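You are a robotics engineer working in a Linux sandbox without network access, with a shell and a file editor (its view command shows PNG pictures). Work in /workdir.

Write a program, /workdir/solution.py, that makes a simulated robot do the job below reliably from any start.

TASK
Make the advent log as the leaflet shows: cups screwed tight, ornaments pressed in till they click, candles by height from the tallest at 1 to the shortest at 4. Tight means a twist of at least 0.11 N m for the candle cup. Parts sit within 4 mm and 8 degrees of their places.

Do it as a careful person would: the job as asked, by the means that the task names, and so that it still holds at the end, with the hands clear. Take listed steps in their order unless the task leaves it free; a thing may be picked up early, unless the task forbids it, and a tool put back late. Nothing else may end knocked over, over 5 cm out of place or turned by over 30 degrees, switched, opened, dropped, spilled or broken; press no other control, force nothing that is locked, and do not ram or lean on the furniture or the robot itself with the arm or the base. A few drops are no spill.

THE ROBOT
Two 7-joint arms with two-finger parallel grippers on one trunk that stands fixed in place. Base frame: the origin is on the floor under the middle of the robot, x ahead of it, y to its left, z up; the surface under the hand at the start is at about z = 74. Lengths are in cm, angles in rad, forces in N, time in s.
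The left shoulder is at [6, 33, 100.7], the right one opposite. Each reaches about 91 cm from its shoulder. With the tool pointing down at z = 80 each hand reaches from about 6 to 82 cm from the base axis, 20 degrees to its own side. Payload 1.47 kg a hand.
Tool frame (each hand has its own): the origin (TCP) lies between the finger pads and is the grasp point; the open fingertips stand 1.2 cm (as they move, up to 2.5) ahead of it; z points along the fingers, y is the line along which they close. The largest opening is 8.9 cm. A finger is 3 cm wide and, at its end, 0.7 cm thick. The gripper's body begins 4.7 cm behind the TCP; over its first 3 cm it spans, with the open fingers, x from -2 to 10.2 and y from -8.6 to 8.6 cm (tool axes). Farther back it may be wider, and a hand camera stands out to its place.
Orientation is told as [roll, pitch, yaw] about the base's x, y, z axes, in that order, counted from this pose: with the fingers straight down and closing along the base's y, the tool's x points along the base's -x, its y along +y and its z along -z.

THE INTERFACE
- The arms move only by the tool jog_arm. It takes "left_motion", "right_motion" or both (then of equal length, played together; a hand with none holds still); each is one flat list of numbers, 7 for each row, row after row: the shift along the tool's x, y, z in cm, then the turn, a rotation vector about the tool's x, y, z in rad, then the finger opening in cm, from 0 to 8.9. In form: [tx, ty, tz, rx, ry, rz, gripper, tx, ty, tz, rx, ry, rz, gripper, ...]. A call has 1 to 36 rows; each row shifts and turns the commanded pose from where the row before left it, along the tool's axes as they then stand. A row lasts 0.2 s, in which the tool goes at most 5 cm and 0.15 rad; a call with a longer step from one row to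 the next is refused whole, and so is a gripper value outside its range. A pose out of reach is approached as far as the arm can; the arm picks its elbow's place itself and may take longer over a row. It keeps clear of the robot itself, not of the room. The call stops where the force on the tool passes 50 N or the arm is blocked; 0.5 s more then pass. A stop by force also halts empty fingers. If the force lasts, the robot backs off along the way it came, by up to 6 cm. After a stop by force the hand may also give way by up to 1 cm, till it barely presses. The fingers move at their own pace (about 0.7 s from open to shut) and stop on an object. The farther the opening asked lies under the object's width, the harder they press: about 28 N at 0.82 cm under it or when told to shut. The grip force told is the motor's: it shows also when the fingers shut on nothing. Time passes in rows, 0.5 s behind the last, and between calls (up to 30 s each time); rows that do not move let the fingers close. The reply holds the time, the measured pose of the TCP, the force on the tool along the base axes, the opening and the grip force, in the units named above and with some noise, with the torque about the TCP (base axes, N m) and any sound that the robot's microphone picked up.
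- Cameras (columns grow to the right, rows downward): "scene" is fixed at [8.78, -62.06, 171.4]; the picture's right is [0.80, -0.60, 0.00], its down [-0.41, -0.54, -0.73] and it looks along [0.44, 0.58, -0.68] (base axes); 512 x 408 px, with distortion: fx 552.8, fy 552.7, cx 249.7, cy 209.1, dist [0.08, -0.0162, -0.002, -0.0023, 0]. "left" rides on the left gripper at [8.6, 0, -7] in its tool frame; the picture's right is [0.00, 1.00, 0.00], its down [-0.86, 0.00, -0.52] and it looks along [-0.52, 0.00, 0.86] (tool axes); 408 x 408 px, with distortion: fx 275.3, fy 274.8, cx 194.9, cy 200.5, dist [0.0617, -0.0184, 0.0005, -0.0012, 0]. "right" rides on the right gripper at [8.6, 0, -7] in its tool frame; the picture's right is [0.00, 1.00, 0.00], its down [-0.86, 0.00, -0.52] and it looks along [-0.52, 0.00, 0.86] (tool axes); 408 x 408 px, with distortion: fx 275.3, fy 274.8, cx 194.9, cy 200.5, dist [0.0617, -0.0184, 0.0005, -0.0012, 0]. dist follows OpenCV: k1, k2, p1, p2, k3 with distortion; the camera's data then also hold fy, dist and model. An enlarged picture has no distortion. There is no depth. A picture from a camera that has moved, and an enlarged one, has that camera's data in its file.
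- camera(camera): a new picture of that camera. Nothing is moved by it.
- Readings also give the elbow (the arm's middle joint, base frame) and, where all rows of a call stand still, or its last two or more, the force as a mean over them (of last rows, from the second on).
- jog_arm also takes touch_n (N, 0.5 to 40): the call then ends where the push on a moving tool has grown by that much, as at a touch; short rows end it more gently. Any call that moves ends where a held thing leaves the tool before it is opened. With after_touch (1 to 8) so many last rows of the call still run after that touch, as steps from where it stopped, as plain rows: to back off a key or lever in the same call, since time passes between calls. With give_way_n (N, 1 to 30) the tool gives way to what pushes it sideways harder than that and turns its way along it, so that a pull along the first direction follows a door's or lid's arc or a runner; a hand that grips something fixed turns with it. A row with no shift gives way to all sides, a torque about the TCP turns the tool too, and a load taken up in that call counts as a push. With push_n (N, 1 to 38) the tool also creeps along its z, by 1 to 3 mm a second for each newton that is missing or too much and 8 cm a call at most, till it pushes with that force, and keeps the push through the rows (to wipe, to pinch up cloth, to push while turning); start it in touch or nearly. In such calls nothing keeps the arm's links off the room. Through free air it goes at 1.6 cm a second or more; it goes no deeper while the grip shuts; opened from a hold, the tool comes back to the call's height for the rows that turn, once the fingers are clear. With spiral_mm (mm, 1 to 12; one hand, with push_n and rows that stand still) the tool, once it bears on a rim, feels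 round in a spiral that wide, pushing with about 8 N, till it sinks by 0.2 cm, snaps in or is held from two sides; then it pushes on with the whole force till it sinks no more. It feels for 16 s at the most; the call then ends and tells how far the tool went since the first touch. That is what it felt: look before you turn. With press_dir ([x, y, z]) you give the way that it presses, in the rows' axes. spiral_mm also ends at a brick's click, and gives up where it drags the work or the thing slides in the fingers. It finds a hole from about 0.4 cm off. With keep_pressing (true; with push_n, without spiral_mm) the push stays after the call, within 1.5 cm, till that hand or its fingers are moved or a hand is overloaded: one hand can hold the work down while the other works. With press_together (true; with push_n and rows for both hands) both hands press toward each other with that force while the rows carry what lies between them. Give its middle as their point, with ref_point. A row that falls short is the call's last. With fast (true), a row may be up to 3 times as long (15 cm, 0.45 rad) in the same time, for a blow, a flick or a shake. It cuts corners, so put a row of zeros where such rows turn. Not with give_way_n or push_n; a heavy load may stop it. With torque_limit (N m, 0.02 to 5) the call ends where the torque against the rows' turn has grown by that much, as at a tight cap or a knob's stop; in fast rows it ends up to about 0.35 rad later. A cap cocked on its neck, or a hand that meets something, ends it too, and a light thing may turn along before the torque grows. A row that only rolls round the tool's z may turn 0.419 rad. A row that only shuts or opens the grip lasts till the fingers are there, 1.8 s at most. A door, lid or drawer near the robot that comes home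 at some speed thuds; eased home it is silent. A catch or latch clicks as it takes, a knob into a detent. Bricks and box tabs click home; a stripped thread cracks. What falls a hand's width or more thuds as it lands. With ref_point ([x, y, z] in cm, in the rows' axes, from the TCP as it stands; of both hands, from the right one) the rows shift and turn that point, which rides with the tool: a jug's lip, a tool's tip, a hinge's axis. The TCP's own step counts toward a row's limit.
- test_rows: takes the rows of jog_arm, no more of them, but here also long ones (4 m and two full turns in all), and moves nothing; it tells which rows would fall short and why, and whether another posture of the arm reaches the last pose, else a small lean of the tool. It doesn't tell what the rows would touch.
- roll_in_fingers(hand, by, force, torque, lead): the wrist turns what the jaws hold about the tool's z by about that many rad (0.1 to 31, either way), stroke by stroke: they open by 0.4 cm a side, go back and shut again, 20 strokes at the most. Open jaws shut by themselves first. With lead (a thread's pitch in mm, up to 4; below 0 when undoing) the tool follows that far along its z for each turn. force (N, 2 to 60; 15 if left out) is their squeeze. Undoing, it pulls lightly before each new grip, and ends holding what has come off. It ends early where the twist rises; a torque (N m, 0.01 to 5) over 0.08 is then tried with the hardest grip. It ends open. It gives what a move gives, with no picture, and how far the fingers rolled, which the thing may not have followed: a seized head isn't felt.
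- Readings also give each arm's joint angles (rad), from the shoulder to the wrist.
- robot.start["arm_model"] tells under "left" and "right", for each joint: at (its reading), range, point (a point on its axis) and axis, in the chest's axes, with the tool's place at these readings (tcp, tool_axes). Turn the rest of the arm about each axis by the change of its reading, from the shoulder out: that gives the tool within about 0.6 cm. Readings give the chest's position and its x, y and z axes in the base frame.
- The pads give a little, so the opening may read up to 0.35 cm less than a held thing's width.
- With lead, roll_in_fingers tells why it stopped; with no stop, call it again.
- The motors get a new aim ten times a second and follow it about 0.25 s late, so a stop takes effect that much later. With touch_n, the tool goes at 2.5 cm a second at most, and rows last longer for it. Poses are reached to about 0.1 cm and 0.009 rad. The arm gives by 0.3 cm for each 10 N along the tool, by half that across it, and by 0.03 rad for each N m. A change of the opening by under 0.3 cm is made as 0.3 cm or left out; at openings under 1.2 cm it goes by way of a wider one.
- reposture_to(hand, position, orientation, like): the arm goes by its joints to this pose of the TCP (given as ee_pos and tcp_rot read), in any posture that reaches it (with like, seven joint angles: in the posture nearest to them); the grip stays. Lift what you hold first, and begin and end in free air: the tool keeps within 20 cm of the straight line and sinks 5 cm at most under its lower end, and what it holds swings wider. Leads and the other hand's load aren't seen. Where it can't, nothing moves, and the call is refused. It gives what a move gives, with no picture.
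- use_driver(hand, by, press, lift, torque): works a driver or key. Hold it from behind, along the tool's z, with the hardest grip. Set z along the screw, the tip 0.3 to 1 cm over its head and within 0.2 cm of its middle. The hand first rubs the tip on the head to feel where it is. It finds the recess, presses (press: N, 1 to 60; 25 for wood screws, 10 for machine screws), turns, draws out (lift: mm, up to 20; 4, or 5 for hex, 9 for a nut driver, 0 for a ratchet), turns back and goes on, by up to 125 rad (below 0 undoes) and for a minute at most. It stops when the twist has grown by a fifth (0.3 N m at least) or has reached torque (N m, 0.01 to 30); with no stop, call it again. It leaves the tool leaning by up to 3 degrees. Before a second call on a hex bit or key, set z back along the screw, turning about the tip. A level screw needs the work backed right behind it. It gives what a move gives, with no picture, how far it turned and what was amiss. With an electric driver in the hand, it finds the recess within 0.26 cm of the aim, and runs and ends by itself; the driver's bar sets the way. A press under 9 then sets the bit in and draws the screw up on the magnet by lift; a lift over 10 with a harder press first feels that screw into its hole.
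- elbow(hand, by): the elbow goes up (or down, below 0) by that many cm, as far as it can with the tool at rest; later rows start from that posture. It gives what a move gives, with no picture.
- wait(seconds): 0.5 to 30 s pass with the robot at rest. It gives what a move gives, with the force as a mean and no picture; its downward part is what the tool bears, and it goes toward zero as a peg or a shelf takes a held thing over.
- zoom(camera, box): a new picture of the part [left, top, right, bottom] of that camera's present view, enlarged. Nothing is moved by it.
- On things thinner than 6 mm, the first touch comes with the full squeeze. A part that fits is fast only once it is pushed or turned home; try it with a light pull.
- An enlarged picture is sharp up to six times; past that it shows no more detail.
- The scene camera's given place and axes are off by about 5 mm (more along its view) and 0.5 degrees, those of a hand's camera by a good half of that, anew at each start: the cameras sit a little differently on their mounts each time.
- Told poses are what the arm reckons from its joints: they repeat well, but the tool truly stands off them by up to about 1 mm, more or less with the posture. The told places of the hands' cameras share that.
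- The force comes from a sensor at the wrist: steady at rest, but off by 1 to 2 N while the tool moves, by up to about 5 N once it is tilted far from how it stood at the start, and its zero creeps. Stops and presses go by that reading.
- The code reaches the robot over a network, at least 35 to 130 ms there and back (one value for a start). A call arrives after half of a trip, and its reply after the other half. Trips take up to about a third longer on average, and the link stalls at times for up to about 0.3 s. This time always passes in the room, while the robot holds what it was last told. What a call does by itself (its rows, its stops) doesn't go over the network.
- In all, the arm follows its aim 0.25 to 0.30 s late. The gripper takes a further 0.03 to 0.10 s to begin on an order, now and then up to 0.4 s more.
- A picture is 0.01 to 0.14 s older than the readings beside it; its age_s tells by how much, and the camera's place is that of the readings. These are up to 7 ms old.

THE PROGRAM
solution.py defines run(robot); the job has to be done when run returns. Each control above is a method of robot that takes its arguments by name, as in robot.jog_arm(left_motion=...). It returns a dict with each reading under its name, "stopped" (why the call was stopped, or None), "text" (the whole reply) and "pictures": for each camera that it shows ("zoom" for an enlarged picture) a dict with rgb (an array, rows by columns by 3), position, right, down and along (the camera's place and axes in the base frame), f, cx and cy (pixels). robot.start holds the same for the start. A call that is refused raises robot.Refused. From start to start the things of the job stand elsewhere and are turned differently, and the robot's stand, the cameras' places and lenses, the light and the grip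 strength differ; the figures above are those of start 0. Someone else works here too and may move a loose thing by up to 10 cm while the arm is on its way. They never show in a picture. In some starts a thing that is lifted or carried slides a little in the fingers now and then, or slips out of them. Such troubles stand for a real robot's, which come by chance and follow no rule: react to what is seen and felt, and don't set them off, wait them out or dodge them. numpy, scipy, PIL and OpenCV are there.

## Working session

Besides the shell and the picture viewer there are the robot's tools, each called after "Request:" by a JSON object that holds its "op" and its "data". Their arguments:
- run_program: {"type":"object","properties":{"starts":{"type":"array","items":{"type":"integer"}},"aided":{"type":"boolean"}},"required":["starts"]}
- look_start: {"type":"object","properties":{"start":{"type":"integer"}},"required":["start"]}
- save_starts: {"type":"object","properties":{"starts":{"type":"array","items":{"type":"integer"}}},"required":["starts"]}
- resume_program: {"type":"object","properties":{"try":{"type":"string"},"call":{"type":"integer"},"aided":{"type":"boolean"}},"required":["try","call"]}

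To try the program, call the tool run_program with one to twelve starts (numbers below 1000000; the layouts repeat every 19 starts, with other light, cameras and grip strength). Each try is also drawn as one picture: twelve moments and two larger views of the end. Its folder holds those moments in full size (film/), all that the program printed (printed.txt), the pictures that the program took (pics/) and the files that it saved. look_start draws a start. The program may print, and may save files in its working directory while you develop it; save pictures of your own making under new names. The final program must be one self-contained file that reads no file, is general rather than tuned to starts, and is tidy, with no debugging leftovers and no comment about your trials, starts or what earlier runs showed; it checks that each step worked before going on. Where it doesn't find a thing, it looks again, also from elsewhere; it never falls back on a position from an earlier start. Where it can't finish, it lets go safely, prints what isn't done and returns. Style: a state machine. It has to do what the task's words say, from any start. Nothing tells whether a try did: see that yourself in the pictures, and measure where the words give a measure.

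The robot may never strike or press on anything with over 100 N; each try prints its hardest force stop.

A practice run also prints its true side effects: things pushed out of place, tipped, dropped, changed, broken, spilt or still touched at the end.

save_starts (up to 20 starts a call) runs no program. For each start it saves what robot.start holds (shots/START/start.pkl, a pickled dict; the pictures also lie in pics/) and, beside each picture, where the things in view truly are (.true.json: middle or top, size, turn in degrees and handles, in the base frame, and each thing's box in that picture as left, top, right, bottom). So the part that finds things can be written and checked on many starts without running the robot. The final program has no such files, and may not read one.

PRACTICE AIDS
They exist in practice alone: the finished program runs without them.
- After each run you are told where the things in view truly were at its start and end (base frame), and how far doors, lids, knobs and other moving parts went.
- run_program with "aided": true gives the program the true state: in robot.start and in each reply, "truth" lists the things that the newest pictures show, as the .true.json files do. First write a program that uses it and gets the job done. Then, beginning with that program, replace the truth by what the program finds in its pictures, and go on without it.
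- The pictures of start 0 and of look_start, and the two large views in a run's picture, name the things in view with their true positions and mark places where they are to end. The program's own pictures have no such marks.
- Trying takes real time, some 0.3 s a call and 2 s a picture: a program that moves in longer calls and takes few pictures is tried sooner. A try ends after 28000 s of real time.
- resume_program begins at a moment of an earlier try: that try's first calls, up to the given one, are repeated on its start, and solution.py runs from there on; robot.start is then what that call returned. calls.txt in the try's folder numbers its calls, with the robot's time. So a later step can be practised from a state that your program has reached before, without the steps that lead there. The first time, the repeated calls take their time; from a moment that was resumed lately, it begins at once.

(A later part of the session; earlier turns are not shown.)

```bash
cd /workdir && cat src/g_plan.py
```

```text
# ---------------------------------------------------------------- room to move

PAD_MARGIN, BODY_MARGIN, ARM_MARGIN = 0.1, 0.4, 1.0
SIDE_LIMIT, FAR_LIMIT = 56.0, 97.0
FAR = 4.0


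class Room:
    """What an arm has to keep clear of, and tool poses that it had better not use again."""

    def __init__(self, solids, balls=(), shunned=()):
        self.solids, self.balls, self.shunned = solids, balls, shunned

    def gap(self, balls):
        """The least distance of each set of balls from anything, up to FAR."""
        x, y, z, radius = balls.reshape(-1, 4).T.astype(np.float32)
        gap = np.minimum(np.minimum(z - TABLE + 0.05, np.minimum(SIDE_LIMIT - y, FAR_LIMIT - x)) - radius, FAR)
        points, low, size = np.stack([x, y, z], 1), z - radius - FAR, radius + FAR
        for solid in self.solids:
            extent = np.abs(solid.pose.R) @ (solid.half if len(solid.half) == 3 else (solid.half[0], *solid.half))
            (cx, cy, cz), (ex, ey, ez) = solid.pose.p, extent
            near = np.flatnonzero((low < cz + ez) & (abs(x - cx) < size + ex) & (abs(y - cy) < size + ey))
            gap[near] = np.minimum(gap[near], solid.distance(points[near]) - radius[near])
        if len(self.balls):
            near = np.flatnonzero((radius > 1.5) & np.all(abs(points - self.balls[:, :3].mean(0))
                                                         < np.ptp(self.balls[:, :3], axis=0) + 12, 1))
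            apart = cdist(points[near], self.balls[:, :3]) - self.balls[:, 3] - 1.5
            gap[near] = np.minimum(gap[near], apart.min(1) - radius[near])
        return gap.reshape(balls.shape[:-1]).min(-1)


def padded_hand(width, load=None):
    """The hand's balls with their margins, and those of what it holds."""
    balls = [pad_balls(width) + [0, 0, 0, PAD_MARGIN], body_balls(width) + [0, 0, 0, BODY_MARGIN]]
    return np.vstack(balls + ([] if load is None else [load]))


def part_balls(kind, pose):
    """A part in that pose, as balls."""
    balls = []
    for solid in kind.solids:
        radius, half = solid.half
        reach = max(half - radius / 2, 0)
        centres = (pose @ solid.pose)(np.outer(np.linspace(-reach, reach, 1 + math.ceil(2 * reach)), UP))
        balls.append(np.c_[centres, np.full(len(centres), radius)])
    return np.vstack(balls)


def posture_gaps(arm, room, q, hand):
    p, R, _, _ = arm.forward(q)
    return np.minimum(room.gap(placed_balls(hand, p, R)), room.gap(arm.arm_balls(q)) - ARM_MARGIN)


def postures(arm, room, p, R):
    """For tool poses: a posture for each, and its strain (infinite where there is none with room for the arm)."""
    q, reached = arm.inverse(p, R)
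    reached &= room.gap(arm.arm_balls(q)) > ARM_MARGIN
    return q, np.where(reached, arm.strain(q), np.inf)


def line_posture(arm, room, q, goal, hand=None):
    """The posture after a straight move of the tool from posture q; None if the move does not work."""
    p = np.linspace(arm.tool_at(q).p, goal.p, 5)[1:]
    R = np.tile(goal.R, (len(p), 1, 1))
    path, reached = arm.inverse(p, R, q)
    inside = np.all((path > arm.limits[:, 0] + 0.03) & (path < arm.limits[:, 1] - 0.03)) and path[:, 3].min() > 0.5
    clear = hand is None or room.gap(placed_balls(hand, p, R)).min() > -0.05
    return path[-1] if reached.all() and inside and clear else None


def raised(arm, q, height):
    """A posture with the tool that much higher, drawn back toward the shoulder as far as it has to be."""
    pose = arm.tool_at(q)
    back = unit((arm.shoulder - pose.p) * [1, 1, 0])
    p = pose.p + UP * height + np.outer([0, 2, 4, 7, 10, 14], back)
    options, reached = arm.inverse(p, np.tile(pose.R, (len(p), 1, 1)), q)
    reached &= (options[:, 3] > 0.6) & np.all((options > arm.limits[:, 0] + 0.02) & (options < arm.limits[:, 1] - 0.02), 1)
    return options[reached.argmax()] if reached.any() else None


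def find_way(arm, room, start, goal, hand, barred=()):
    """Postures to pass, joint by joint, from start to goal, without the barred legs; None if there is no way."""
    ends = np.array([start, goal])
    gaps, places = posture_gaps(arm, room, ends, hand), arm.forward(ends)[0]
    least = np.minimum(gaps, 0.6 * gaps) - 0.05

    def clear(a, b):
        path = np.linspace(a, b, 3 + int(np.abs(b - a).max() / 0.04))
        p = arm.forward(path)[0]
        swing = np.linalg.norm(p - np.linspace(p[0], p[-1], len(p)), axis=1).max()
        wanted = np.minimum((least + 0.12 * cdist(p, places)).min(1), 1.8)
        return (swing < 17 and p[:, 2].min() > p[[0, -1], 2].min() - 4
                and np.all(posture_gaps(arm, room, path, hand) > wanted))

    def search(stops):
        stops = np.vstack([ends, np.array(stops)[posture_gaps(arm, room, np.array(stops), hand) > least.min()]])
        lengths = cdist(stops, stops, 'chebyshev') + cdist(*[arm.forward(stops)[0]] * 2) / 25 + 0.4
        for leg in barred:
            lengths[np.ix_(*(cdist(leg, stops, 'chebyshev') < 0.2))] = np.inf
        clear_leg = functools.cache(lambda i, j: clear(stops[i], stops[j]))
        for _ in range(8 * len(stops)):
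            reach, before = dijkstra(lengths, indices=0, return_predecessors=True)
            if np.isinf(reach[1]):
                break
            way = [1]
            while way[0]:
                way.insert(0, before[way[0]])
            blocked = [leg for leg in zip(way, way[1:]) if not clear_leg(*sorted(leg))]
            if not blocked:
                return stops[way[1:]]
            for i, j in blocked:
                lengths[i, j] = lengths[j, i] = np.inf
        return None

    lifted = [q for end in ends for height in (3, 6, 10, 15, 22) if (q := raised(arm, end, height)) is not None]
    way = search([arm.home, *lifted])
    if way is None:
        high = [arm.home, *(q - np.eye(7)[1] * rise for q in ends for rise in (0.25, 0.5)), *lifted[2::2]]
        mixed = [np.where(joints, a, b) for a, b in itertools.permutations(high, 2)
                 for joints in (np.arange(7) == 0, np.arange(7) == 6)]
        way = search([*lifted, *high, *mixed])
    return way


def screened(room, point, eyes):
    """How badly things get in the way when the point is seen from each of the eyes, from 0 to 1."""
    along = np.geomspace(1.0, 18, 16)
    lines = point + unit(eyes - point)[:, None] * along[:, None]
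    gaps = [solid.distance(lines) for solid in room.solids]
    gaps.append((cdist(lines.reshape(-1, 3), room.balls[:, :3]) - room.balls[:, 3]).min(1).reshape(lines.shape[:2]))
    return ramp(np.min(gaps, 0) / np.minimum(0.25 * along, 1.5), 1, 0).max(1)


def best_viewpoint(arm, room, screens, points, seen_from, distances):
    """(cost, posture) for a clear look at the points, across the lines along which they have been seen."""
    point = np.mean(points, 0)
    poses = [arm.pose] + [viewpoint(point, *way) for way in itertools.product(
        distances, np.radians(np.arange(0, 360, 15)), np.radians((25, 38, 52, 68)))]
    p, R = np.array([pose.p for pose in poses]), np.array([pose.R for pose in poses])
    q, cost = postures(arm, room, p, R)
    q[0], cost[0] = arm.q, 0 if arm.box_round(point, 1, rim=0.2) else np.inf
    eyes = p + R @ CAMERA_ON_TOOL.p
    cost += np.linalg.norm(eyes - point, axis=1) / 20 + 0.4 * np.abs(q - arm.q).max(1) + 0.5 * (np.arange(len(q)) > 0)
    cost += 6 * np.mean([screened(screens, each, eyes) for each in points], 0)
    cost += np.where(room.gap(placed_balls(padded_hand(arm.width), p, R)) > 2, 0, np.inf)
    for eye in seen_from:
        cost += 5 * (unit(eyes - point) @ unit(eye - point)) ** 2
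    return cost.min(), q[cost.argmin()]


# ---------------------------------------------------------------- ways to hold a part

SPINS = np.radians(np.arange(0, 360, 15))
LEANS = (0, 7, 14, 22, 32, 45, 55, 63, 69, 75, 83, 92, 103, 115, 130, 145, 160, 180)
BACK_OFF = 7.0
PEG_ENTRY = 0.6


@dataclass
class Grip:
    """A place on a part where the pads can close."""
    height: float
    width: float
    depths: tuple           # how far the fingertips may reach past it
    spins: tuple = None     # from which sides, in degrees; None for all
    cost: float = 0.0


def grips_of(kind):
    if kind is STAR:
        return [Grip(8.3, 0.79, (1.0, 2.0), (0, 180)), Grip(9.12, 4.87, (0.15, 0.28, 0.8), (90, 270), 1.0),
                Grip(4.4, 0.55, (0.35, 1.0), None, 1.0), Grip(1.7, 1.55, (0.3, 0.55, 1.0), None, 1.5)]
    if kind in CANDLES:
        return [Grip(max(kind.length - 2.6, 3.0), 1.97, (0.5, 1.0, 1.6))]
    return [{CUP: Grip(2.7, 2.9, (0.6, 1.2, 1.9)), CONE: Grip(2.5, 2.88, (0.5, 0.85, 1.2)),
             TOADSTOOL: Grip(3.2, 3.28, (0.5, 1.0, 1.5))}[kind]]


@dataclass
class Holds:
    """Tool poses in a part's frame: one row for each way to hold it, one column for each spin round its axis."""
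    p: np.ndarray
    R: np.ndarray
    width: np.ndarray
    cost: np.ndarray

    @property
    def lean(self):
        return angle_between(self.R[:, 0, :, 2], -UP)

    def pose(self, index):
        return Pose(self.p[index], self.R[index])


@functools.cache
def holds_of(kind):
    poses, widths, costs = [], [], []
    for grip in grips_of(kind):
        sides = np.where(np.isin(np.degrees(SPINS).round(), grip.spins) | (grip.spins is None), 0, np.inf)
        for lean, side, depth, off in itertools.product(LEANS, (0, np.pi), grip.depths, (0, -0.3, 0.3, -0.7, 0.7)):
            if not (lean in (0, 180) and (side or off)):
                R = turn([0, math.radians(lean), 0]) @ FINGERS_DOWN @ turn(UP * side)
                poses.append(Pose(UP * grip.height - R @ [off, 0, fingertip(grip.width) - depth], R))
                widths.append(grip.width)
                costs.append(sides + grip.cost + min(0.9 / depth, 3.0) + abs(off) + min(lean, 90) / 45)
    spins = turn(np.outer(SPINS, UP))
    holds = Holds(np.einsum('sij,hj->hsi', spins, [pose.p for pose in poses]),
                  spins @ np.array([pose.R for pose in poses])[:, None], np.array(widths), np.array(costs))
    for width in set(widths):
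        rows = holds.width == width
        balls = placed_balls(padded_hand(width + 0.6), holds.p[rows], holds.R[rows])
        gap = np.min([solid.distance(balls[..., :3]) for solid in kind.solids], 0) - balls[..., 3]
        holds.cost[rows] += np.where(gap.min(-1) > -0.05, 0, np.inf)
    return holds


class Station:
    """What each hold costs one arm with the part in one pose, and the posture and opening that go with it."""

    def __init__(self, arm, room, kind, pose, wanted):
        self.arm, self.room, self.kind, self.pose, self.holds = arm, room, kind, pose, holds_of(kind)
        p, R = pose(self.holds.p), pose.R @ self.holds.R
        self.cost, self.opening = np.full(p.shape[:2], np.inf), np.zeros(p.shape[:2])
        self.q = np.zeros((*p.shape[:2], 7))
        wanted = (wanted & np.isfinite(self.holds.cost) & (R[..., 2, 2] < 0.06)
                  & (np.linalg.norm(p - 24 * R[..., 2] - arm.shoulder, axis=-1) < 74))
        for width in set(self.holds.width):
            rows = wanted & (self.holds.width == width)[:, None]
            rows[rows] = Room([]).gap(placed_balls(padded_hand(width), p[rows], R[rows])) > 0
            shut = room.gap(placed_balls(padded_hand(width), p[rows], R[rows]))
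            rows[rows], shut = shut > 0, shut[shut > 0]
            for play, price in ((0.7, 1.5), (1.5, 0.0)):
                gap = np.minimum(shut, room.gap(placed_balls(padded_hand(width + play), p[rows], R[rows])))
                cost = np.where(gap > 0, price + 1.5 * ramp(gap, 0.5, 0), np.inf)
                self.opening[rows] = np.where(cost < self.cost[rows], width + play, self.opening[rows])
                self.cost[rows] = np.minimum(cost, self.cost[rows])
        rows = np.isfinite(self.cost)
        if rows.any():
            self.q[rows], strain = postures(arm, room, p[rows], R[rows])
            self.cost[rows] += strain + 2.5 * (1 + R[rows][:, 2, 2]) + ramp(-arm.side * pose.p[1], 8, 18)
        for tool in room.shunned:
            self.cost += 2.5 * ((np.linalg.norm(p - tool.p, axis=-1) < 2) & (np.sum(R * tool.R, (2, 3)) > 2.8))

    def tool(self, index):
        return self.pose @ self.holds.pose(index)

    def before(self, index):
        """The posture from which the open hand comes in along its axis; None if it cannot."""
        tool = self.tool(index)
        return line_posture(self.arm, self.room, self.q[index], tool.shifted(-BACK_OFF * tool.axis),
                            padded_hand(self.opening[index]))

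    def above(self, index):
        """The posture with the part lifted clear; None if it cannot be lifted."""
        return line_posture(self.arm, self.room, self.q[index], self.tool(index).shifted(UP * lift_of(self.kind)),
                            padded_hand(self.holds.width[index[0]]))

    def works(self, index):
        if self.before(index) is None or self.above(index) is None:
            self.cost[index] = np.inf
        return np.isfinite(self.cost[index])


def lift_of(kind):
    return 3.2 if kind in CANDLES else 2.4


# ---------------------------------------------------------------- choosing the next move

@dataclass
class Goal:
    """A pose to bring a part to."""
    pose: Pose
    depth: float = 0.0      # how far it has then sunk into a hole or a cup, or over a stud
    slot: Slot = None
    lean: float = np.pi     # how far the hand may lean from the part's axis


@dataclass
class Transfer:
    cost: float
    part: Part
    goal: Goal
    pick: Station
    take: tuple
    place: Station
    put: tuple

    def passable(self):
        """Whether the arm finds its way to the part, and on with it."""
        arm, room, holds = self.pick.arm, self.pick.room, self.pick.holds
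        empty = padded_hand(self.pick.opening[self.take])
        loaded = padded_hand(holds.width[self.take[0]], part_balls(self.part.kind, holds.pose(self.take).inverse()))
        with_part = Room(room.solids + self.part.solids, room.balls)
        return (find_way(arm, with_part, arm.home, self.pick.before(self.take), empty) is not None
                and find_way(arm, room, self.pick.above(self.take), self.place.above(self.put), loaded) is not None)


def best_transfer(part, goal, pick):
    """The cheapest hold that works both where the part is and at its goal; None if there is none."""
    rows = np.isfinite(pick.cost).any(1) & (pick.holds.lean < goal.lean)
    if not rows.any():
        return None
    place = Station(pick.arm, pick.room, part.kind, goal.pose, rows[:, None])
    keyed = part.kind is STAR and (goal.slot or not goal.depth)
    spins = np.arange(len(SPINS))
    extra = np.where(bool(keyed) & ((spins[:, None] - spins) % (len(SPINS) // 2) > 0), np.inf, 0)
    extra = extra + 0.1 * np.abs(pick.q[:, :, None, 6] - place.q[:, None, :, 6])
    for _ in range(60):
        cost = (pick.cost + pick.holds.cost)[:, :, None] + place.cost[:, None, :] + extra
        hold, take, put = peak(-cost)
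        if not np.isfinite(cost[hold, take, put]):
            break
        if pick.works((hold, take)) and place.works((hold, put)):
            return Transfer(cost[hold, take, put], part, goal, pick, (hold, take), place, (hold, put))
    return None


class Planner:
    """Finds a part's next move: to its slot, else to stand upright elsewhere, to lie better or to lie in the open."""

    def __init__(self, scene, rooms, part):
        self.scene, self.rooms, self.part, self.kind = scene, rooms, part, part.kind
        self.levels = (self.slot_goals, self.upright_goals, self.lying_goals, self.open_goals)

    def picks(self, pose):
        return [Station(arm, room, self.kind, pose, True) for arm, room in self.rooms.items()]

    def start(self):
        return self.picks(self.part.frame)

    def vacant(self, pose):
        return all(np.linalg.norm((part.pose.p - pose.p)[:2]) > 2 for part in self.scene.parts if part is not self.part)

    def slot_goals(self, _):
        rise, depth = {'cup': (THREAD_LENGTH, STUD_HEIGHT - THREAD_LENGTH),
                       'candle': (0, CUP_RIM - CUP_FLOOR)}.get(self.kind.family, (PEG_LENGTH - PEG_ENTRY, PEG_ENTRY))
        return [Goal(self.scene.seat(slot).shifted(UP * rise), depth, slot, 0.6 if self.kind is CUP else np.pi)
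                for slot in self.scene.slots if slot.kind is self.kind and not slot.part
                and (self.kind in CANDLES or self.vacant(self.scene.seat(slot)))]

    def in_the_open(self, arm, R):
        """The goal of resting on the table, turned as given, where there is most room."""
        spots = grid(np.arange(36, 50, 2.0), np.arange(6, 40, 2.0) * arm.side, [TABLE + 1])
        room = np.min([solid.distance(spots) for solid in self.rooms[arm].solids], 0)
        merit = np.minimum(room, 11) - 0.1 * np.linalg.norm(spots - [46, 20 * arm.side, TABLE], axis=1)
        x, y, _ = spots[merit.argmax()] - R[:, 2] * self.kind.length / 2
        return Goal(Pose(np.array([x, y, TABLE - (self.kind.corners @ R[2]).min()]), R))

    def upright_goals(self, arm):
        if self.kind.family in ('cup', 'candle'):
            return [self.in_the_open(arm, np.eye(3))]
        holes = [self.scene.seat(slot) for slot in self.scene.slots if slot.kind.name in HOLES]
        return [Goal(hole.shifted(UP * (PEG_LENGTH - PEG_ENTRY)), PEG_ENTRY) for hole in holes if self.vacant(hole)]

    def lying_goals(self, arm):
        return [self.in_the_open(arm, leaning(self.kind.lying, heading, np.pi / 2)) for heading in SPINS[::3]]

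    def open_goals(self, arm):
        goals = [self.in_the_open(arm, turn(UP * heading) @ self.part.frame.R) for heading in SPINS[::6]]
        return [goal for goal in goals if np.linalg.norm(goal.pose.p - self.part.pose.p) > 6]

    def transfers(self, picks, goals_for):
        found = (best_transfer(self.part, goal, pick) for pick in picks if np.isfinite(pick.cost).any()
                 for goal in goals_for(pick.arm))
        return sorted(filter(None, found), key=lambda transfer: transfer.cost)

    def best(self, level):
        """The cheapest move to a goal of that level from which the part can go on to a better one."""
        for transfer in filter(Transfer.passable, self.transfers(self.start, self.levels[level])):
            if level in (0, 3):
                return transfer
            onward = self.picks(left_at(transfer).frame)
            if any(self.transfers(onward, goals_for) for goals_for in self.levels[:level]):
                return transfer
        return None


def left_at(transfer):
    """The part as it will rest at its goal."""
    pose = transfer.place.tool(transfer.put) @ transfer.place.holds.pose(transfer.take).inverse()
    if transfer.goal.depth == PEG_ENTRY:
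        pose = pose.shifted(UP * (PEG_ENTRY - PEG_LENGTH + 0.1))
    return Part(transfer.part.kind, pose)


@dataclass
class Nudge:
    """A push with the shut fingers: the posture above its start, the tool's pose at its start and its stroke."""
    cost: float
    arm: Arm
    q: np.ndarray
    tool: Pose
    stroke: np.ndarray


def best_nudge(rooms, part, stroke=4.0):
    """A push that brings a part out of a place where it cannot be taken; None if there is none."""
    body, hand = part_balls(part.kind, part.pose), padded_hand(0)
    ways = turn(np.outer(SPINS, UP))[:, :, 0]
    options = []
    for arm, room in rooms.items():
        slid = body[:, :3] + ways[:, None, None] * np.linspace(0, stroke, 6)[:, None, None]
        gaps = np.min([solid.distance(slid) for solid in room.solids], 0) - body[:, 3]
        usable = gaps.min((1, 2)) > min(gaps[0, 0].min(), 0) - 0.15
        outward = unit(np.cross(part.middle - arm.shoulder, UP))
        for way, spare in zip(ways[usable], gaps[usable, -1].min(1)):
            aims = grid(np.arange(1.5, 7, 0.5), np.arange(TABLE + 0.3, part.pose(part.kind.corners)[:, 2].max() - 0.4, 0.25),
                        np.arange(4) * np.pi / 2 + math.atan2(way[1], way[0]), np.radians((0, 15, 30)))
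            R = turn(np.outer(aims[:, 3], outward)) @ turn(np.outer(aims[:, 2], UP)) @ FINGERS_DOWN
            p = np.c_[part.middle[:2] - np.outer(aims[:, 0], way[:2]), aims[:, 1]] - R[:, :, 2] * fingertip(0)
            apart = Room(part.solids).gap(placed_balls(hand, p, R))
            near = (apart > 0.15) & (apart < 0.8)
            p, R, cost = p[near], R[near], aims[near, 1] + 2 * aims[near, 3] - min(spare, 3) + 0.1 * way[0]
            for move in (UP * 2, UP * 4, *(way * k for k in np.linspace(0, stroke + 0.5, 4))):
                cost = cost + np.where(room.gap(placed_balls(hand, p + move, R)) > 0.05, 0, np.inf)
            if np.isfinite(cost).any():
                q, strain = postures(arm, room, p + UP * 4, R)
                cost = cost + strain + postures(arm, room, p + way * stroke, R)[1]
                k = cost.argmin()
                options.append(Nudge(cost[k], arm, q[k], Pose(p[k], R[k]), way * (stroke + 0.5)))
    return min((nudge for nudge in options if np.isfinite(nudge.cost)), key=lambda nudge: nudge.cost, default=None)


ABOVE = 4.0


def from_above(arm, room, point, opening, leans):
    """Ways to put the fingertips on a point from above.

    For each lean, over nearly a full clockwise turn: the tool's poses, the postures above them and their strains."""
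    heading = math.atan2(*(point - arm.shoulder)[1::-1])
    for lean in np.radians(leans):
        R = turn(np.outer(heading - span(2.8, 0.1), UP)) @ turn([0, -lean, 0]) @ turn(UP * np.pi) @ FINGERS_DOWN
        p = point - R[:, :, 2] * fingertip(opening)
        q, strain = postures(arm, room, p - ABOVE * R[:, :, 2], R)
        strain += postures(arm, room, p, R)[1]
        strain += np.where(room.gap(placed_balls(padded_hand(opening), p, R)) > 0, 10 * lean, np.inf)
        yield [Pose(*pose) for pose in zip(p, R)], q, strain


def longest_run(usable):
    runs = [list(run) for good, run in itertools.groupby(range(len(usable)), usable.__getitem__) if good]
    return max(runs, key=len, default=[])
```

```bash
cd /workdir && cat src/i_job.py; cat dbg.py
```

```text
# ---------------------------------------------------------------- the job

TIGHT = 0.135
HARDEST_PUSH = 38.0
MOST_TROUBLES = 14


class Job:
    """The state machine. Each state is a method that does one step, checks it and gives the next state."""

    def __init__(self, robot):
        self.refused = robot.Refused
        self.bench = Bench(robot)
        self.scene = self.bench.scene
        self.troubles = 0
        self.misses = 0         # how often the part in hand has failed to go in
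        self.arm = None         # the arm at work
        self.slot = None        # the slot being fastened
        self.stuck = []         # parts that cannot be taken where they lie
        self.transfer = None    # the move under way
        self.tool = None        # where the tool goes next
        self.way_out = None     # while the fingers are among things: where they are free again
        self.taken_at = None    # where the tool took the part that it holds
        self.held = None        # that part's pose in the tool's frame

    def run(self):
        state = self.survey
        while state:
            try:
                state = state()
            except (Trouble, self.refused) as trouble:
                print(f'{state.__name__}: {trouble}')
                self.troubles += 1
                state = self.recover if self.troubles < MOST_TROUBLES else self.give_up

    # ---- finding out what to do

    def survey(self):
        bench, scene = self.bench, self.scene
        wholes, views = bench.look_round(*SURVEY_AIMS[0])
        close = bench.locate_log(views)
        scene.boards, scene.leaflet = find_furniture(wholes, scene.log)
        require(scene.leaflet, 'the leaflet is not to be seen')
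        placed = [slot for slot in scene.slots if slot.part]
        scene.parts = [slot.part for slot in placed]
        for slot in placed:
            if not (slot.fast or bench.confirm(slot.part, close)):
                scene.parts.remove(slot.part)
                slot.part = None
        scene.parts += find_parts(views + close, scene, scene.missing, scene.parts)
        for aim in SURVEY_AIMS[1:]:
            if scene.missing:
                views += bench.look_round(*aim)[1]
                scene.parts += find_parts(views + close, scene, scene.missing, scene.parts)
        for part in scene.loose_parts:
            scene.take_in(part)
        return self.choose

    def choose(self):
        scene = self.scene
        slots = [slot for slot in scene.slots if not slot.done]
        if not slots:
            return self.inspect
        slots = [slot for slot in slots if slot.kind.family == slots[0].kind.family]
        for self.slot in slots:
            if self.slot.part:
                return self.screw if self.slot.kind is CUP else self.press
        parts = [part for part in scene.loose_parts if any(part.kind is slot.kind for slot in slots)]
        require(parts, f'no {slots[0].kind.name} is to be seen')
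        for part in parts:
            if part.tilt > 0.1 and not part.views:
                self.bench.examine(part)
        parts.sort(key=lambda part: (part.tilt < 0.1, part.kind.length))
        planners = [Planner(scene, self.bench.rooms(part), part) for part in parts]
        for level, planner in itertools.product(range(4), planners):
            self.transfer = planner.best(level)
            if self.transfer:
                return self.approach
        self.stuck = parts
        return self.nudge

    # ---- moving a part

    def approach(self):
        part, pick, take = self.transfer.part, self.transfer.pick, self.transfer.take
        self.go(pick.arm, pick.before(take), pick.opening[take])
        pose = self.look_again(part, f'the {part.kind.name} is not where it was')
        shift = (pose(UP * part.kind.body) - part.middle) * [1, 1, 0]
        self.tool, part.pose = pick.tool(take).shifted(shift), pose
        return self.grasp if np.linalg.norm(shift) < 0.5 else self.choose

    def grasp(self):
        arm, part, holds = self.arm, self.transfer.part, self.transfer.pick.holds
        self.reach_in(self.tool)
        arm.grip(0)
        require(abs(arm.width - holds.width[self.transfer.take[0]]) < 0.45, f'the {part.kind.name} was not caught well')
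        self.taken_at, self.held, self.misses = arm.pose, arm.pose.inverse() @ part.frame, 0
        self.scene.parts.remove(part)
        self.way_out = None
        came_free = arm.shift(UP * lift_of(part.kind), step=0.5, touch_n=12)
        require(arm.holding, f'the {part.kind.name} has slipped out')
        require(came_free, f'the {part.kind.name} did not come free')
        return self.carry

    def carry(self):
        transfer = self.transfer
        self.bench.travel(self.arm, transfer.place.above(transfer.put), part_balls(transfer.part.kind, self.held))
        require(self.arm.holding, f'the {transfer.part.kind.name} has slipped out')
        self.tool = transfer.place.tool(transfer.put)
        return self.align if transfer.goal.pose.axis[2] > 0.99 else self.lower

    def align(self):
        """Measures how the part sits in the fingers, and aims it at its goal."""
        arm, goal, kind = self.arm, self.transfer.goal, self.transfer.part.kind
        on_log = self.scene.log.inverse() @ goal.pose
        pose = self.bench.measure_held(arm, Part(kind, arm.pose @ self.held))
        self.held, goal.pose = arm.pose.inverse() @ pose, self.scene.log @ on_log if goal.depth else goal.pose
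        twist = np.cross(pose.axis, UP)
        if kind is STAR and goal.slot:
            twist += UP * ((yaw_of(goal.pose) - yaw_of(pose) + np.pi / 2) % np.pi - np.pi / 2)
        self.tool = arm.pose.turned(twist, pose.p).shifted(goal.pose.p - pose.p)
        require(line_posture(arm, self.bench.room(arm), arm.q, self.tool, padded_hand(arm.width)) is not None,
                f'the {kind.name} sits too badly in the fingers')
        return self.lower

    def lower(self):
        """Sets the part down. Where it meets the rim of its hole, stud or cup, the hand feels round for the way in."""
        arm, goal, kind, clicks = self.arm, self.transfer.goal, self.transfer.part.kind, self.arm.clicks
        arm.move(self.tool.shifted(UP * (goal.depth + 0.6)), step=1.0)
        arm.move(self.tool.shifted(-UP * (0.0 if goal.depth == PEG_ENTRY else 0.4)), step=0.15, touch_n=4)
        down = arm.pose.p[2] - self.tool.p[2] < (0.25 if goal.depth else 1.5)
        if arm.holding and goal.depth and not down:
            went_in = not arm.rest(3, push_n=5, spiral_mm=3.5, press_dir=(-UP @ arm.pose.R).tolist())
            down = went_in and arm.pose.p[2] - self.tool.p[2] < 0.25
        if goal.slot:
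            goal.slot.fast = arm.clicks > clicks
        require(arm.holding, f'the {kind.name} has slipped out')
        if down:
            return self.release
        self.misses += 1
        require(self.misses < 4, f'the {kind.name} does not go down')
        arm.shift(UP * lift_of(kind), step=1.0)
        return self.align if goal.depth else self.lower

    def release(self):
        arm, transfer, part = self.arm, self.transfer, self.transfer.part
        part.pose, part.views = self.scene.resting(part.kind, arm.pose @ self.held, transfer.goal.depth), []
        self.scene.parts.append(part)
        self.way_out = arm.aim.shifted(-BACK_OFF * arm.aim.axis)
        self.let_go(transfer.place.opening[transfer.put])
        if part.tilt < 0.1:
            part.pose = self.look_again(part, f'the {part.kind.name} did not stay where it was put')
            self.scene.take_in(part)
        self.transfer = None
        return self.choose

    def nudge(self):
        """Pushes a part that cannot be taken to where there is more room."""
        nudge = next(filter(None, (best_nudge(self.bench.rooms(part), part) for part in self.stuck)), None)
        require(nudge, f'no way to take the {self.stuck[0].kind.name}')
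        self.go(nudge.arm, nudge.q, 0)
        self.reach_in(nudge.tool)
        self.arm.shift(nudge.stroke, step=0.3, touch_n=5)
        self.arm.shift(-0.1 * nudge.stroke)
        self.way_out = self.arm.aim.shifted(UP * ABOVE)
        self.let_go(0)
        self.troubles += 1
        return self.survey

    # ---- fastening

    def screw(self):
        """Turns the cup down its stud in long strokes, and tightens it with a short one."""
        cup, opening = self.slot.part, 4.0
        point = self.scene.seat(self.slot).p + UP * (CUP_RIM - 1.3)
        options = [(strain[run].mean() - len(run) / 6, arm, poses[run[0]], q[run[0]], 0.1 * (len(run) - 1))
                   for arm, room in self.bench.rooms(cup).items()
                   for poses, q, strain in from_above(arm, room, point, opening, (0, 5, 10, 15, 20))
                   if len(run := longest_run(np.isfinite(strain))) > 8]
        require(options, f'no room to turn {self.slot.name}')
        _, arm, first, q, stroke = min(options, key=lambda option: option[0])
        first = first.shifted(self.come_over(arm, q, opening))
        self.reach_in(first)
        turned, seated = 0.0, False
        while not self.slot.fast:
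            require(turned < 1.6 * 2 * np.pi * THREAD_LENGTH / THREAD_LEAD, f'{self.slot.name} does not get tight')
            arm.move(first)
            slack = arm.torque[2]
            arm.grip(0)
            require(abs(arm.width - 2.9) < 0.3, f'{self.slot.name} was not caught well')
            seated = seated or not arm.twist(stroke, lead=THREAD_LEAD, torque_limit=0.06)
            if seated and clockwise(first, arm.pose) < stroke - 0.6:
                missing = TIGHT + 0.02 - np.clip(slack - arm.torque[2], 0, 0.1)
                seated = not arm.twist(0.6, step=0.04, torque_limit=float(missing))
                arm.rest(3)
                self.slot.fast = slack - arm.torque[2] > TIGHT
            turned += max(clockwise(first, arm.pose), 0.5)
            arm.grip(opening)
            if not self.slot.fast:
                arm.twist(-clockwise(first, arm.aim))
        cup.pose = self.scene.seat(self.slot)
        self.way_out = arm.aim.shifted(-ABOVE * arm.aim.axis)
        self.let_go(opening)
        return self.choose

    def press(self):
        """Pushes on the ornament with shut fingers till it clicks, holding them plumb against the arm's give."""
        part = self.slot.part
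        top = self.scene.seat(self.slot).p + UP * part.kind.length
        options = [(strain[k] + 0.3 * np.abs(q[k] - arm.q).max() + (arm is not self.arm), arm, poses[k], q[k])
                   for arm, room in self.bench.rooms(part).items()
                   for poses, q, strain in from_above(arm, room, top, 0, (0, 4, 8, 13, 17))
                   for k in np.flatnonzero(np.isfinite(strain))]
        require(options, f'no room to press the {self.slot.name}')
        _, arm, pose, q = min(options, key=lambda option: option[0])
        self.come_over(arm, q, 0)
        self.way_out = pose.shifted(-ABOVE * pose.axis)
        arm.move(pose.shifted(UP * 1.0))
        slack, clicks, drift = arm.force, arm.clicks, np.zeros(3)
        arm.move(pose.shifted(-0.2 * UP), step=0.15, touch_n=3)
        for _ in range(18):
            off, push = pose.p - arm.pose.p, (arm.force - slack)[2]
            if arm.clicks > clicks or push > HARDEST_PUSH or np.linalg.norm(off) > 0.8:
                break
            drift += 0.4 * off * [1, 1, 0]
            if not arm.shift(drift + 0.6 * off * [1, 1, 0] - 0.25 * UP):
                break
        self.slot.full_pushes += push > 0.8 * HARDEST_PUSH and abs(off[2]) < 0.2
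        self.slot.fast = arm.clicks > clicks or self.slot.full_pushes > 1
        arm.move(pose.shifted(UP * 0.3), step=0.5)
        self.let_go(0)
        require(self.slot.fast, f'the {self.slot.name} did not click')
        part.pose = part.pose.shifted(UP * (top[2] - part.kind.length - part.pose.p[2]))
        return self.choose

    # ---- the end, and what to do when a step fails

    def inspect(self):
        """A last look at the log from four sides."""
        bench, scene = self.bench, self.scene
        views = bench.look_at_log(scene.log.p + UP * 5)
        log, sightings = fit_log(views, scene.log)
        require(sightings >= 4, 'the log is not where it was')
        scene.move_log(log)
        for slot in scene.slots:
            pose = bench.confirm(slot.part, views)
            require(slot.fast or pose and scene.fits(slot, pose), f'the {slot.name} is not in its place')
        for arm in bench.arms:
            bench.park(arm)
        return self.finish

    def recover(self):
        """Puts back what is held and draws the hand away, for a new look at everything."""
        arm = self.arm
        if self.held and arm.holding:
            pick, take = self.transfer.pick, self.transfer.take
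            arm.shift(UP * lift_of(pick.kind), touch_n=12)
            self.bench.travel(arm, pick.above(take), part_balls(pick.kind, self.held))
            arm.move(self.taken_at, step=0.2, touch_n=4)
            self.way_out = arm.aim.shifted(-BACK_OFF * arm.aim.axis)
        if self.way_out:
            self.let_go(arm.width + 0.8 if arm.holding else arm.opening)
        if self.transfer:
            self.bench.shunned += [self.transfer.pick.tool(self.transfer.take),
                                   self.transfer.place.tool(self.transfer.put)]
        self.held = self.transfer = None
        return self.survey

    def give_up(self):
        try:
            self.recover()
            for arm in self.bench.arms:
                self.bench.park(arm)
        except (Trouble, self.refused) as trouble:
            print(f'give_up: {trouble}')
        return self.finish

    def finish(self):
        left = [slot.name for slot in self.scene.slots if not slot.done]
        print('Not done: ' + ', '.join(left) if left else 'The advent log is made.')
        return None

    # ---- what several states do alike

    def go(self, arm, q, opening):
        self.arm = arm
        self.bench.free(arm)
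        arm.grip(opening)
        self.bench.travel(arm, q)

    def come_over(self, arm, q, opening):
        """Goes to the part that is to be fastened; gives how far off its seat it is seen."""
        otherwise = f'the {self.slot.name} is not in its place'
        self.go(arm, q, opening)
        off = (self.look_again(self.slot.part, otherwise).p - self.scene.seat(self.slot).p) * [1, 1, 0]
        require(np.linalg.norm(off) < 0.45, otherwise)
        return off

    def look_again(self, part, otherwise):
        pose = self.bench.confirm(part, [self.bench.close_up(self.arm, part.middle, part.kind.length + 5)])
        require(pose, otherwise)
        return pose

    def reach_in(self, tool):
        arm, self.way_out = self.arm, self.arm.aim
        untouched = arm.move(tool, step=0.5, touch_n=6)
        require(np.linalg.norm(arm.pose.p - tool.p) < 0.35, 'the fingers did not get to their place')
        if not untouched:
            arm.shift(-0.15 * tool.axis)

    def let_go(self, opening):
        self.arm.grip(opening)
        self.arm.move(self.way_out, step=1.0)
        self.way_out = self.held = None


def clockwise(first, pose):
    """How far the tool has turned from its first pose, seen from above."""
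    return (yaw_of(first) - yaw_of(pose) + 0.3) % (2 * np.pi) - 0.3


def run(robot):
    Job(robot).run()


# ======================= DEV ONLY =======================
import time as _time, pickle as _pk, traceback as _tb
np.set_printoptions(precision=2, suppress=True, linewidth=200)
_LOG = open('dbg.txt', 'w')
def D(*a):
    print(*a, file=_LOG); _LOG.flush()
_S = {'t': 0, 'truth': {}, 'n': 0, 'calls': 0, 'job': None}
_TN = {'cup': 'candle cup', 'cone': 'frosted cone', 'toadstool': 'wooden toadstool', 'star': 'star pick'}
def _err(kind, pose):
    T = [t for t in _S.get('last') or [] if t['name'] == _TN.get(kind.name, kind.name)]
    c = pose(UP * kind.length / 2)
    if not T: return 'c %s tilt %.1f' % (c, np.degrees(angle_between(pose.axis, UP)))
    t = min(T, key=lambda t: np.linalg.norm(c - t['centre']))
    return 'c %s err %s tilt %.1f true %s' % (c, c - t['centre'], np.degrees(angle_between(pose.axis, UP)), t.get('tilt'))
def _draw(tag, views, kind, poses):
    ims = []
    for v in views:
        im = np.ascontiguousarray(v.rgb[..., ::-1])
        for pose, col in zip(poses, ((255, 128, 0), (0, 255, 0))):
            if pose is None: continue
            for _, P, _ in outline(v, visible_pieces(kind, pose, None)):
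                for u in v.project(P): cv2.circle(im, (int(np.clip(u[0], -99, 999) * 16), int(np.clip(u[1], -99, 999) * 16)), 20, col, -1, cv2.LINE_AA, 4)
        ims.append(cv2.resize(im, (360, 360), interpolation=cv2.INTER_AREA))
    _S['n'] += 1
    sc = _S['job'].scene
    _pk.dump(dict(kind=kind.name, poses=[q and (q.p, q.R) for q in poses], truth=_S.get('last'), scene=_pack(sc), views=[_pv(v) for v in views], tools=[(a.pose.p, a.pose.R) for a in _S['job'].bench.arms]), open('d%03d.pkl' % _S['n'], 'wb'))
    cv2.imwrite('d%03d_%s_%s.jpg' % (_S['n'], tag, kind.name.replace(' ', '')), np.hstack(ims))
    return _S['n']
def _pv(v): return (v.call, v.camera.white, v.camera.mount.p, v.camera.mount.R, v.robot_balls.astype(np.float32), dict(position=v.told.p, right=v.told.R[:, 0], down=v.told.R[:, 1], along=v.told.R[:, 2], f=v.f, cx=v.centre[0], cy=v.centre[1], rgb=cv2.imencode('.png', v.rgb)[1]))
def _pack(sc): return ((sc.log.p, sc.log.R), [(b.p, b.R) for b in sc.boards], (sc.leaflet.p, sc.leaflet.R), [(p.kind.name, p.pose.p, p.pose.R) for p in sc.parts])
_vinit = View.__init__
def _vi(self, *a): _vinit(self, *a); self.call = _S['calls']
View.__init__ = _vi
class _Spy:
    def __init__(s, robot): s.r = robot; s.start = robot.start; s.Refused = robot.Refused
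    def __getattr__(s, name):
        def call(**k):
            try: r = getattr(s.r, name)(**k); _S['calls'] += 1
            except s.Refused as e:
                D('  REFUSED', name, k.get('hand'), np.array(k.get('like', [])), str(e)[:150]); raise
            if r.get('truth'): _S['last'] = r['truth']
            if name != 'zoom':
                _S['t'] = r['time']; h = k.get('hand') or ('left' if 'left_motion' in k else 'right')
                o = {a: b for a, b in k.items() if a not in ('left_motion', 'right_motion', 'hand', 'like', 'position', 'orientation', 'press_dir', 'ref_point')}
                ex = [l for l in r['text'].split('\n') if l.startswith('heard') or 'went since' in l]
                D('      #%d %.0f %s %s' % (_S['calls'], r['time'], name[:3], h[0]), o or '', r[h + '_ee_pos'], np.degrees(r[h + '_tcp_rot']).round(), 'F', r[h + '_wrist_force'], 'Tz', r[h + '_ft_torque'][2], 'w', r[h + '_width'], ('q', np.array(r[h + '_joint angles'])) if name[:3] == 'rep' else '', (r['stopped'] or '').split(';')[0].replace('the force on the tool changed by as much as was asked', 'TOUCH').replace('the torque grew by the amount asked', 'TORQUE').replace(' hand)', ')'), ex or '')
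            return r
        return call
def _wrap_state(name):
    f = getattr(Job, name)
    @functools.wraps(f)
    def g(self):
        D('%s t=%.0f cpu=%.0f' % (name.upper(), _S['t'], _time.process_time()))
        try: nxt = f(self)
        except Exception as e:
            D('  !!', name, repr(e))
            if not isinstance(e, (Trouble, self.refused)): D(_tb.format_exc())
            raise
        sc = self.scene
        if name == 'survey':
            D('  log', sc.log.p, np.degrees(yaw_of(sc.log)).round(1), 'boards', len(sc.boards), 'leaflet', sc.leaflet.p, 'parts', len(sc.parts), [(a.camera.mount.p, rotvec_of(a.camera.mount.R) * 57) for a in self.bench.arms])
            for p in sc.parts: D('   ', p.kind.name, p.middle, round(np.degrees(p.tilt)))
        if name in ('survey', 'choose'):
            _pk.dump(_pack(sc), open('scene_%04d.pkl' % _S['t'], 'wb'))
        if name == 'choose' and nxt.__name__ == 'approach':
            b = self.transfer; H = b.pick.holds; gl = b.goal; p = b.part
            D('  PLAN', p.kind.name, p.middle.round(), round(np.degrees(p.tilt)), b.pick.arm.hand, '->', 'SLOT' if gl.slot else 'hole' if gl.depth else 'up' if gl.pose.axis[2] > .9 else 'lie', gl.pose.p.round(1), 'lean', round(np.degrees(H.lean[b.take[0]])), 'w', H.width[b.take[0]], 'hold', H.p[b.take[0], 0], 'cost %.1f = %.1f %.1f %.1f' % (b.cost, H.cost[b.take], b.pick.cost[b.take], b.place.cost[b.put]))
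        if STOP(self, name, nxt): return None
        return nxt
    setattr(Job, name, g)
for _n in ('survey', 'choose', 'approach', 'grasp', 'carry', 'align', 'lower', 'release', 'screw', 'press', 'nudge', 'inspect', 'recover', 'give_up', 'finish'):
    if hasattr(Job, _n): _wrap_state(_n)
_confirm, _examine, _fit_held, _fit_log, _find_parts = Bench.confirm, Bench.examine, fit_held, fit_log, find_parts
def _c(self, part, views):
    pose = _confirm(self, part, views)
    n = _draw('confirm', views, part.kind, [part.pose, pose])
    D('  confirm d%d' % n, part.kind.name, *(('moved', pose.p - part.pose.p, _err(part.kind, pose), support(views, part.kind, pose, self.scene)) if pose else ('NONE', support(views, part.kind, part.pose, self.scene))))
    return pose
def _e(self, part):
    old = part.pose
    _examine(self, part)
    D('  examine d%d' % _draw('examine', part.views, part.kind, [old, part.pose]), part.kind.name, _err(part.kind, part.pose), support(part.views, part.kind, part.pose, self.scene))
def fit_held(kind, pose, views, tool):
    seen, new = _fit_held(kind, pose, views, tool)
    D('  inhand d%d' % _draw('inhand', views, kind, [pose, new]), kind.name, 'foot moved', new.p - pose.p, 'axis', np.degrees(new.axis[:2]), 'yaw %.1f' % np.degrees(yaw_of(new) - yaw_of(pose)), _err(kind, new), seen)
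    return seen, new
def fit_log(views, log, **k):
    new, n = _fit_log(views, log, **k)
    D('  log n', n, 'moved', new.p - log.p, '%.2f' % np.degrees(yaw_of(new) - yaw_of(log)))
    return new, n
_look = Bench.look_round
def _l(self, *a):
    w, q = _look(self, *a); _S['wholes'] = w; return w, q
Bench.look_round = _l
def find_parts(views, scene, wanted, known=()):
    _pk.dump(dict(scene=_pack(scene), views=[_pv(v) for v in views], wholes=[_pv(v) for v in _S['wholes']], wanted=[k.name for k in wanted]), open('survey_%04d.pkl' % _S['t'], 'wb'))
    return _find_parts(views, scene, wanted, known)
Bench.confirm, Bench.examine = _c, _e
def STOP(job, name, nxt): return job.troubles >= 6
def run(robot):
    _S['job'] = Job(_Spy(robot)); _S['job'].run()
    print('t %.0f cpu %.0f' % (_S['t'], _time.process_time()))
```

```bash
cd /workdir && cat lw.py; cat lg.sh; python3 lw.py 017 'toadstool' | cut -c1-260 | head -60
```

```text
import re,sys,glob
# table of insertions
for f in sorted(glob.glob('runs/%s_start*/dbg.txt'%sys.argv[1])):
    L=open(f).read().split('\n'); print(f)
    for i,l in enumerate(L):
        if l.startswith('  PLAN'): plan=l
        if l.startswith('  inhand'): ih=l
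        if l.startswith('LOWER') and (len(sys.argv)<3 or re.search(sys.argv[2],plan)) and ('SLOT' in plan or 'hole' in plan):
            out=[]; j=i+1
            while j<len(L) and L[j].startswith('      #'):
                m=re.search(r'\[([-\d., ]+)\] \[[-\d. ]+\] F \[([-\d., ]+)\]',L[j]); z=float(m.group(1).split(',')[2])
                if j==i+1: z0=z
                elif 'spiral' in L[j]: out.append('spiral %.2f %s %s%s'%(z0-z-.6,'END' if 'stopped' in L[j] else 'timeout',re.search(r'touch: (\[.*?\])',L[j]).group(1) if 'touch: ' in L[j] else '',' snap' if 'snap' in L[j] else ''))
                elif 'touch_n' in L[j]: out.append('%.2f%s'%(z0-z-.6,'T' if 'TOUCH' in L[j] else ''))
                j+=1
            print('  ',ih.split()[1],plan.split('[')[0][7:],re.search(r'lean \d+',plan).group(0),re.search(r'tilt [\d.]+ true \d+',ih).group(0) if 'true' in ih else '','|',' '.join(out),'->',L[j][:7])
#!/bin/sh
# lg.sh run start : compact log
grep -v "^      #" /workdir/runs/$1_start$2/dbg.txt | grep -v "^    [a-z]" | grep -v "^\(CHOOSE\|APPROACH\|GRASP\|CARRY\|ALIGN\|LOWER\|RELEASE\) t=" | cut -c1-${3:-190}
runs/017_start0/dbg.txt
   d28 toadstool  lean 0 tilt 2.1 true 0 | 0.23T spiral 0.86 timeout [0.0, -0.09, -0.48] -> ALIGN t
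   d29 toadstool  lean 0 tilt 1.1 true 1 | -0.23T spiral 0.12 timeout [-0.13, 0.04, -0.34] -> ALIGN t
   d30 toadstool  lean 0 tilt 2.9 true 8 | -0.41T spiral 0.14 timeout [-0.07, 0.05, -0.57] -> ALIGN t
   d31 toadstool  lean 0 tilt 0.2 true 24 | -0.04T -> RELEASE
   d35 toadstool  lean 69 tilt 2.4 true 6 | -0.14T spiral 0.81 END [-0.2, 0.67, -0.95] -> RELEASE
   d39 toadstool  lean 0 tilt 1.2 true 0 | 0.32T spiral 0.67 END [0.01, 0.25, -0.34] -> RELEASE
   d45 toadstool  lean 55 tilt 2.6 true 1 | 0.17T spiral 0.49 END [0.01, 0.0, -0.32] -> RELEASE
runs/017_start10/dbg.txt
   d35 toadstool  lean 0 tilt 1.3 true 3 | 0.39T -> RELEASE
   d38 toadstool  lean 22 tilt 1.2 true 0 | 0.32 spiral 0.80 timeout [-0.05, 0.05, -0.46] -> ALIGN t
   d39 toadstool  lean 22 tilt 0.1 true 1 | -0.34T spiral 0.20 END [0.14, -0.26, -0.54] -> RELEASE
   d42 toadstool  lean 0 tilt 11.9 true 3 | 0.64 -> RELEASE
   d47 toadstool  lean 22 tilt 28.3 true 35 | 0.24T spiral 1.10 timeout [-0.11, 0.05, -0.85] -> ALIGN t
   d48 toadstool  lean 22 tilt 1.2 true 44 | 0.68 -> RELEASE
   d57 toadstool  lean 22 tilt 6.3 true 6 | 0.29T spiral 0.58 END [-0.07, 0.36, -0.26] -> RELEASE
   d60 toadstool  lean 75 tilt 2.1 true 4 | 0.29T spiral 0.69 timeout [0.24, 0.18, -0.3] -> ALIGN t
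   d61 toadstool  lean 75 tilt 0.9 true 6 | 0.34T -> RELEASE
runs/017_start11/dbg.txt
   d32 toadstool  lean 0 tilt 0.5 true 0 | 0.19T spiral 0.57 END [-0.09, -0.12, -0.38] -> RELEASE
   d36 toadstool  lean 7 tilt 1.4 true 0 | 0.25T spiral 0.61 END [-0.11, 0.19, -0.33] -> RELEASE
runs/017_start18/dbg.txt
runs/017_start4/dbg.txt
   d31 toadstool  lean 0 tilt 0.2 true 0 | 0.46 -> RELEASE
   d37 toadstool  lean 32 tilt 0.7 true 2 | 0.31T spiral 0.75 timeout [-0.02, 0.13, -0.4] -> ALIGN t
   d38 toadstool  lean 32 tilt 1.5 true 2 | -0.33T spiral 0.34 timeout [0.04, -0.09, -0.68] -> ALIGN t
   d39 toadstool  lean 32 tilt 1.1 true 33 | 0.41 -> RELEASE
   d43 toadstool  lean 45 tilt 3.0 true 3 | 0.63 -> RELEASE
   d49 toadstool  lean 14 tilt 4.6 true 12 | -0.05T spiral 0.39 END [0.39, 0.29, -0.46] -> RELEASE
   d53 toadstool  lean 7 tilt 3.1 true 9 | 0.21T spiral 0.56 END [-0.76, 0.2, -0.34] -> RELEASE
   d100 toadstool  lean 7 tilt 0.6 true 7 | 0.45 -> RELEASE
   d105 toadstool  lean 45 tilt 7.8 true 6 | 0.39T -> RELEASE
runs/017_start6/dbg.txt
   d35 toadstool  lean 0 tilt 1.3 true 0 | 0.35T spiral 0.69 END [-0.34, 0.01, -0.32] -> RELEASE
   d38 toadstool  lean 7 tilt 1.9 true 0 | 0.39 -> RELEASE
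   d45 toadstool  lean 0 tilt 28.6 true 35 | 0.02T spiral 0.30 timeout [-0.01, -0.05, -0.29] -> ALIGN t
   d46 toadstool  lean 0 tilt 4.0 true 12 | -0.00T spiral 0.28 timeout [-0.01, 0.0, -0.26] -> ALIGN t
   d47 toadstool  lean 0 tilt 15.9 true 14 | 0.11T spiral 0.62 END [0.1, -0.53, -0.5] -> RELEASE
```

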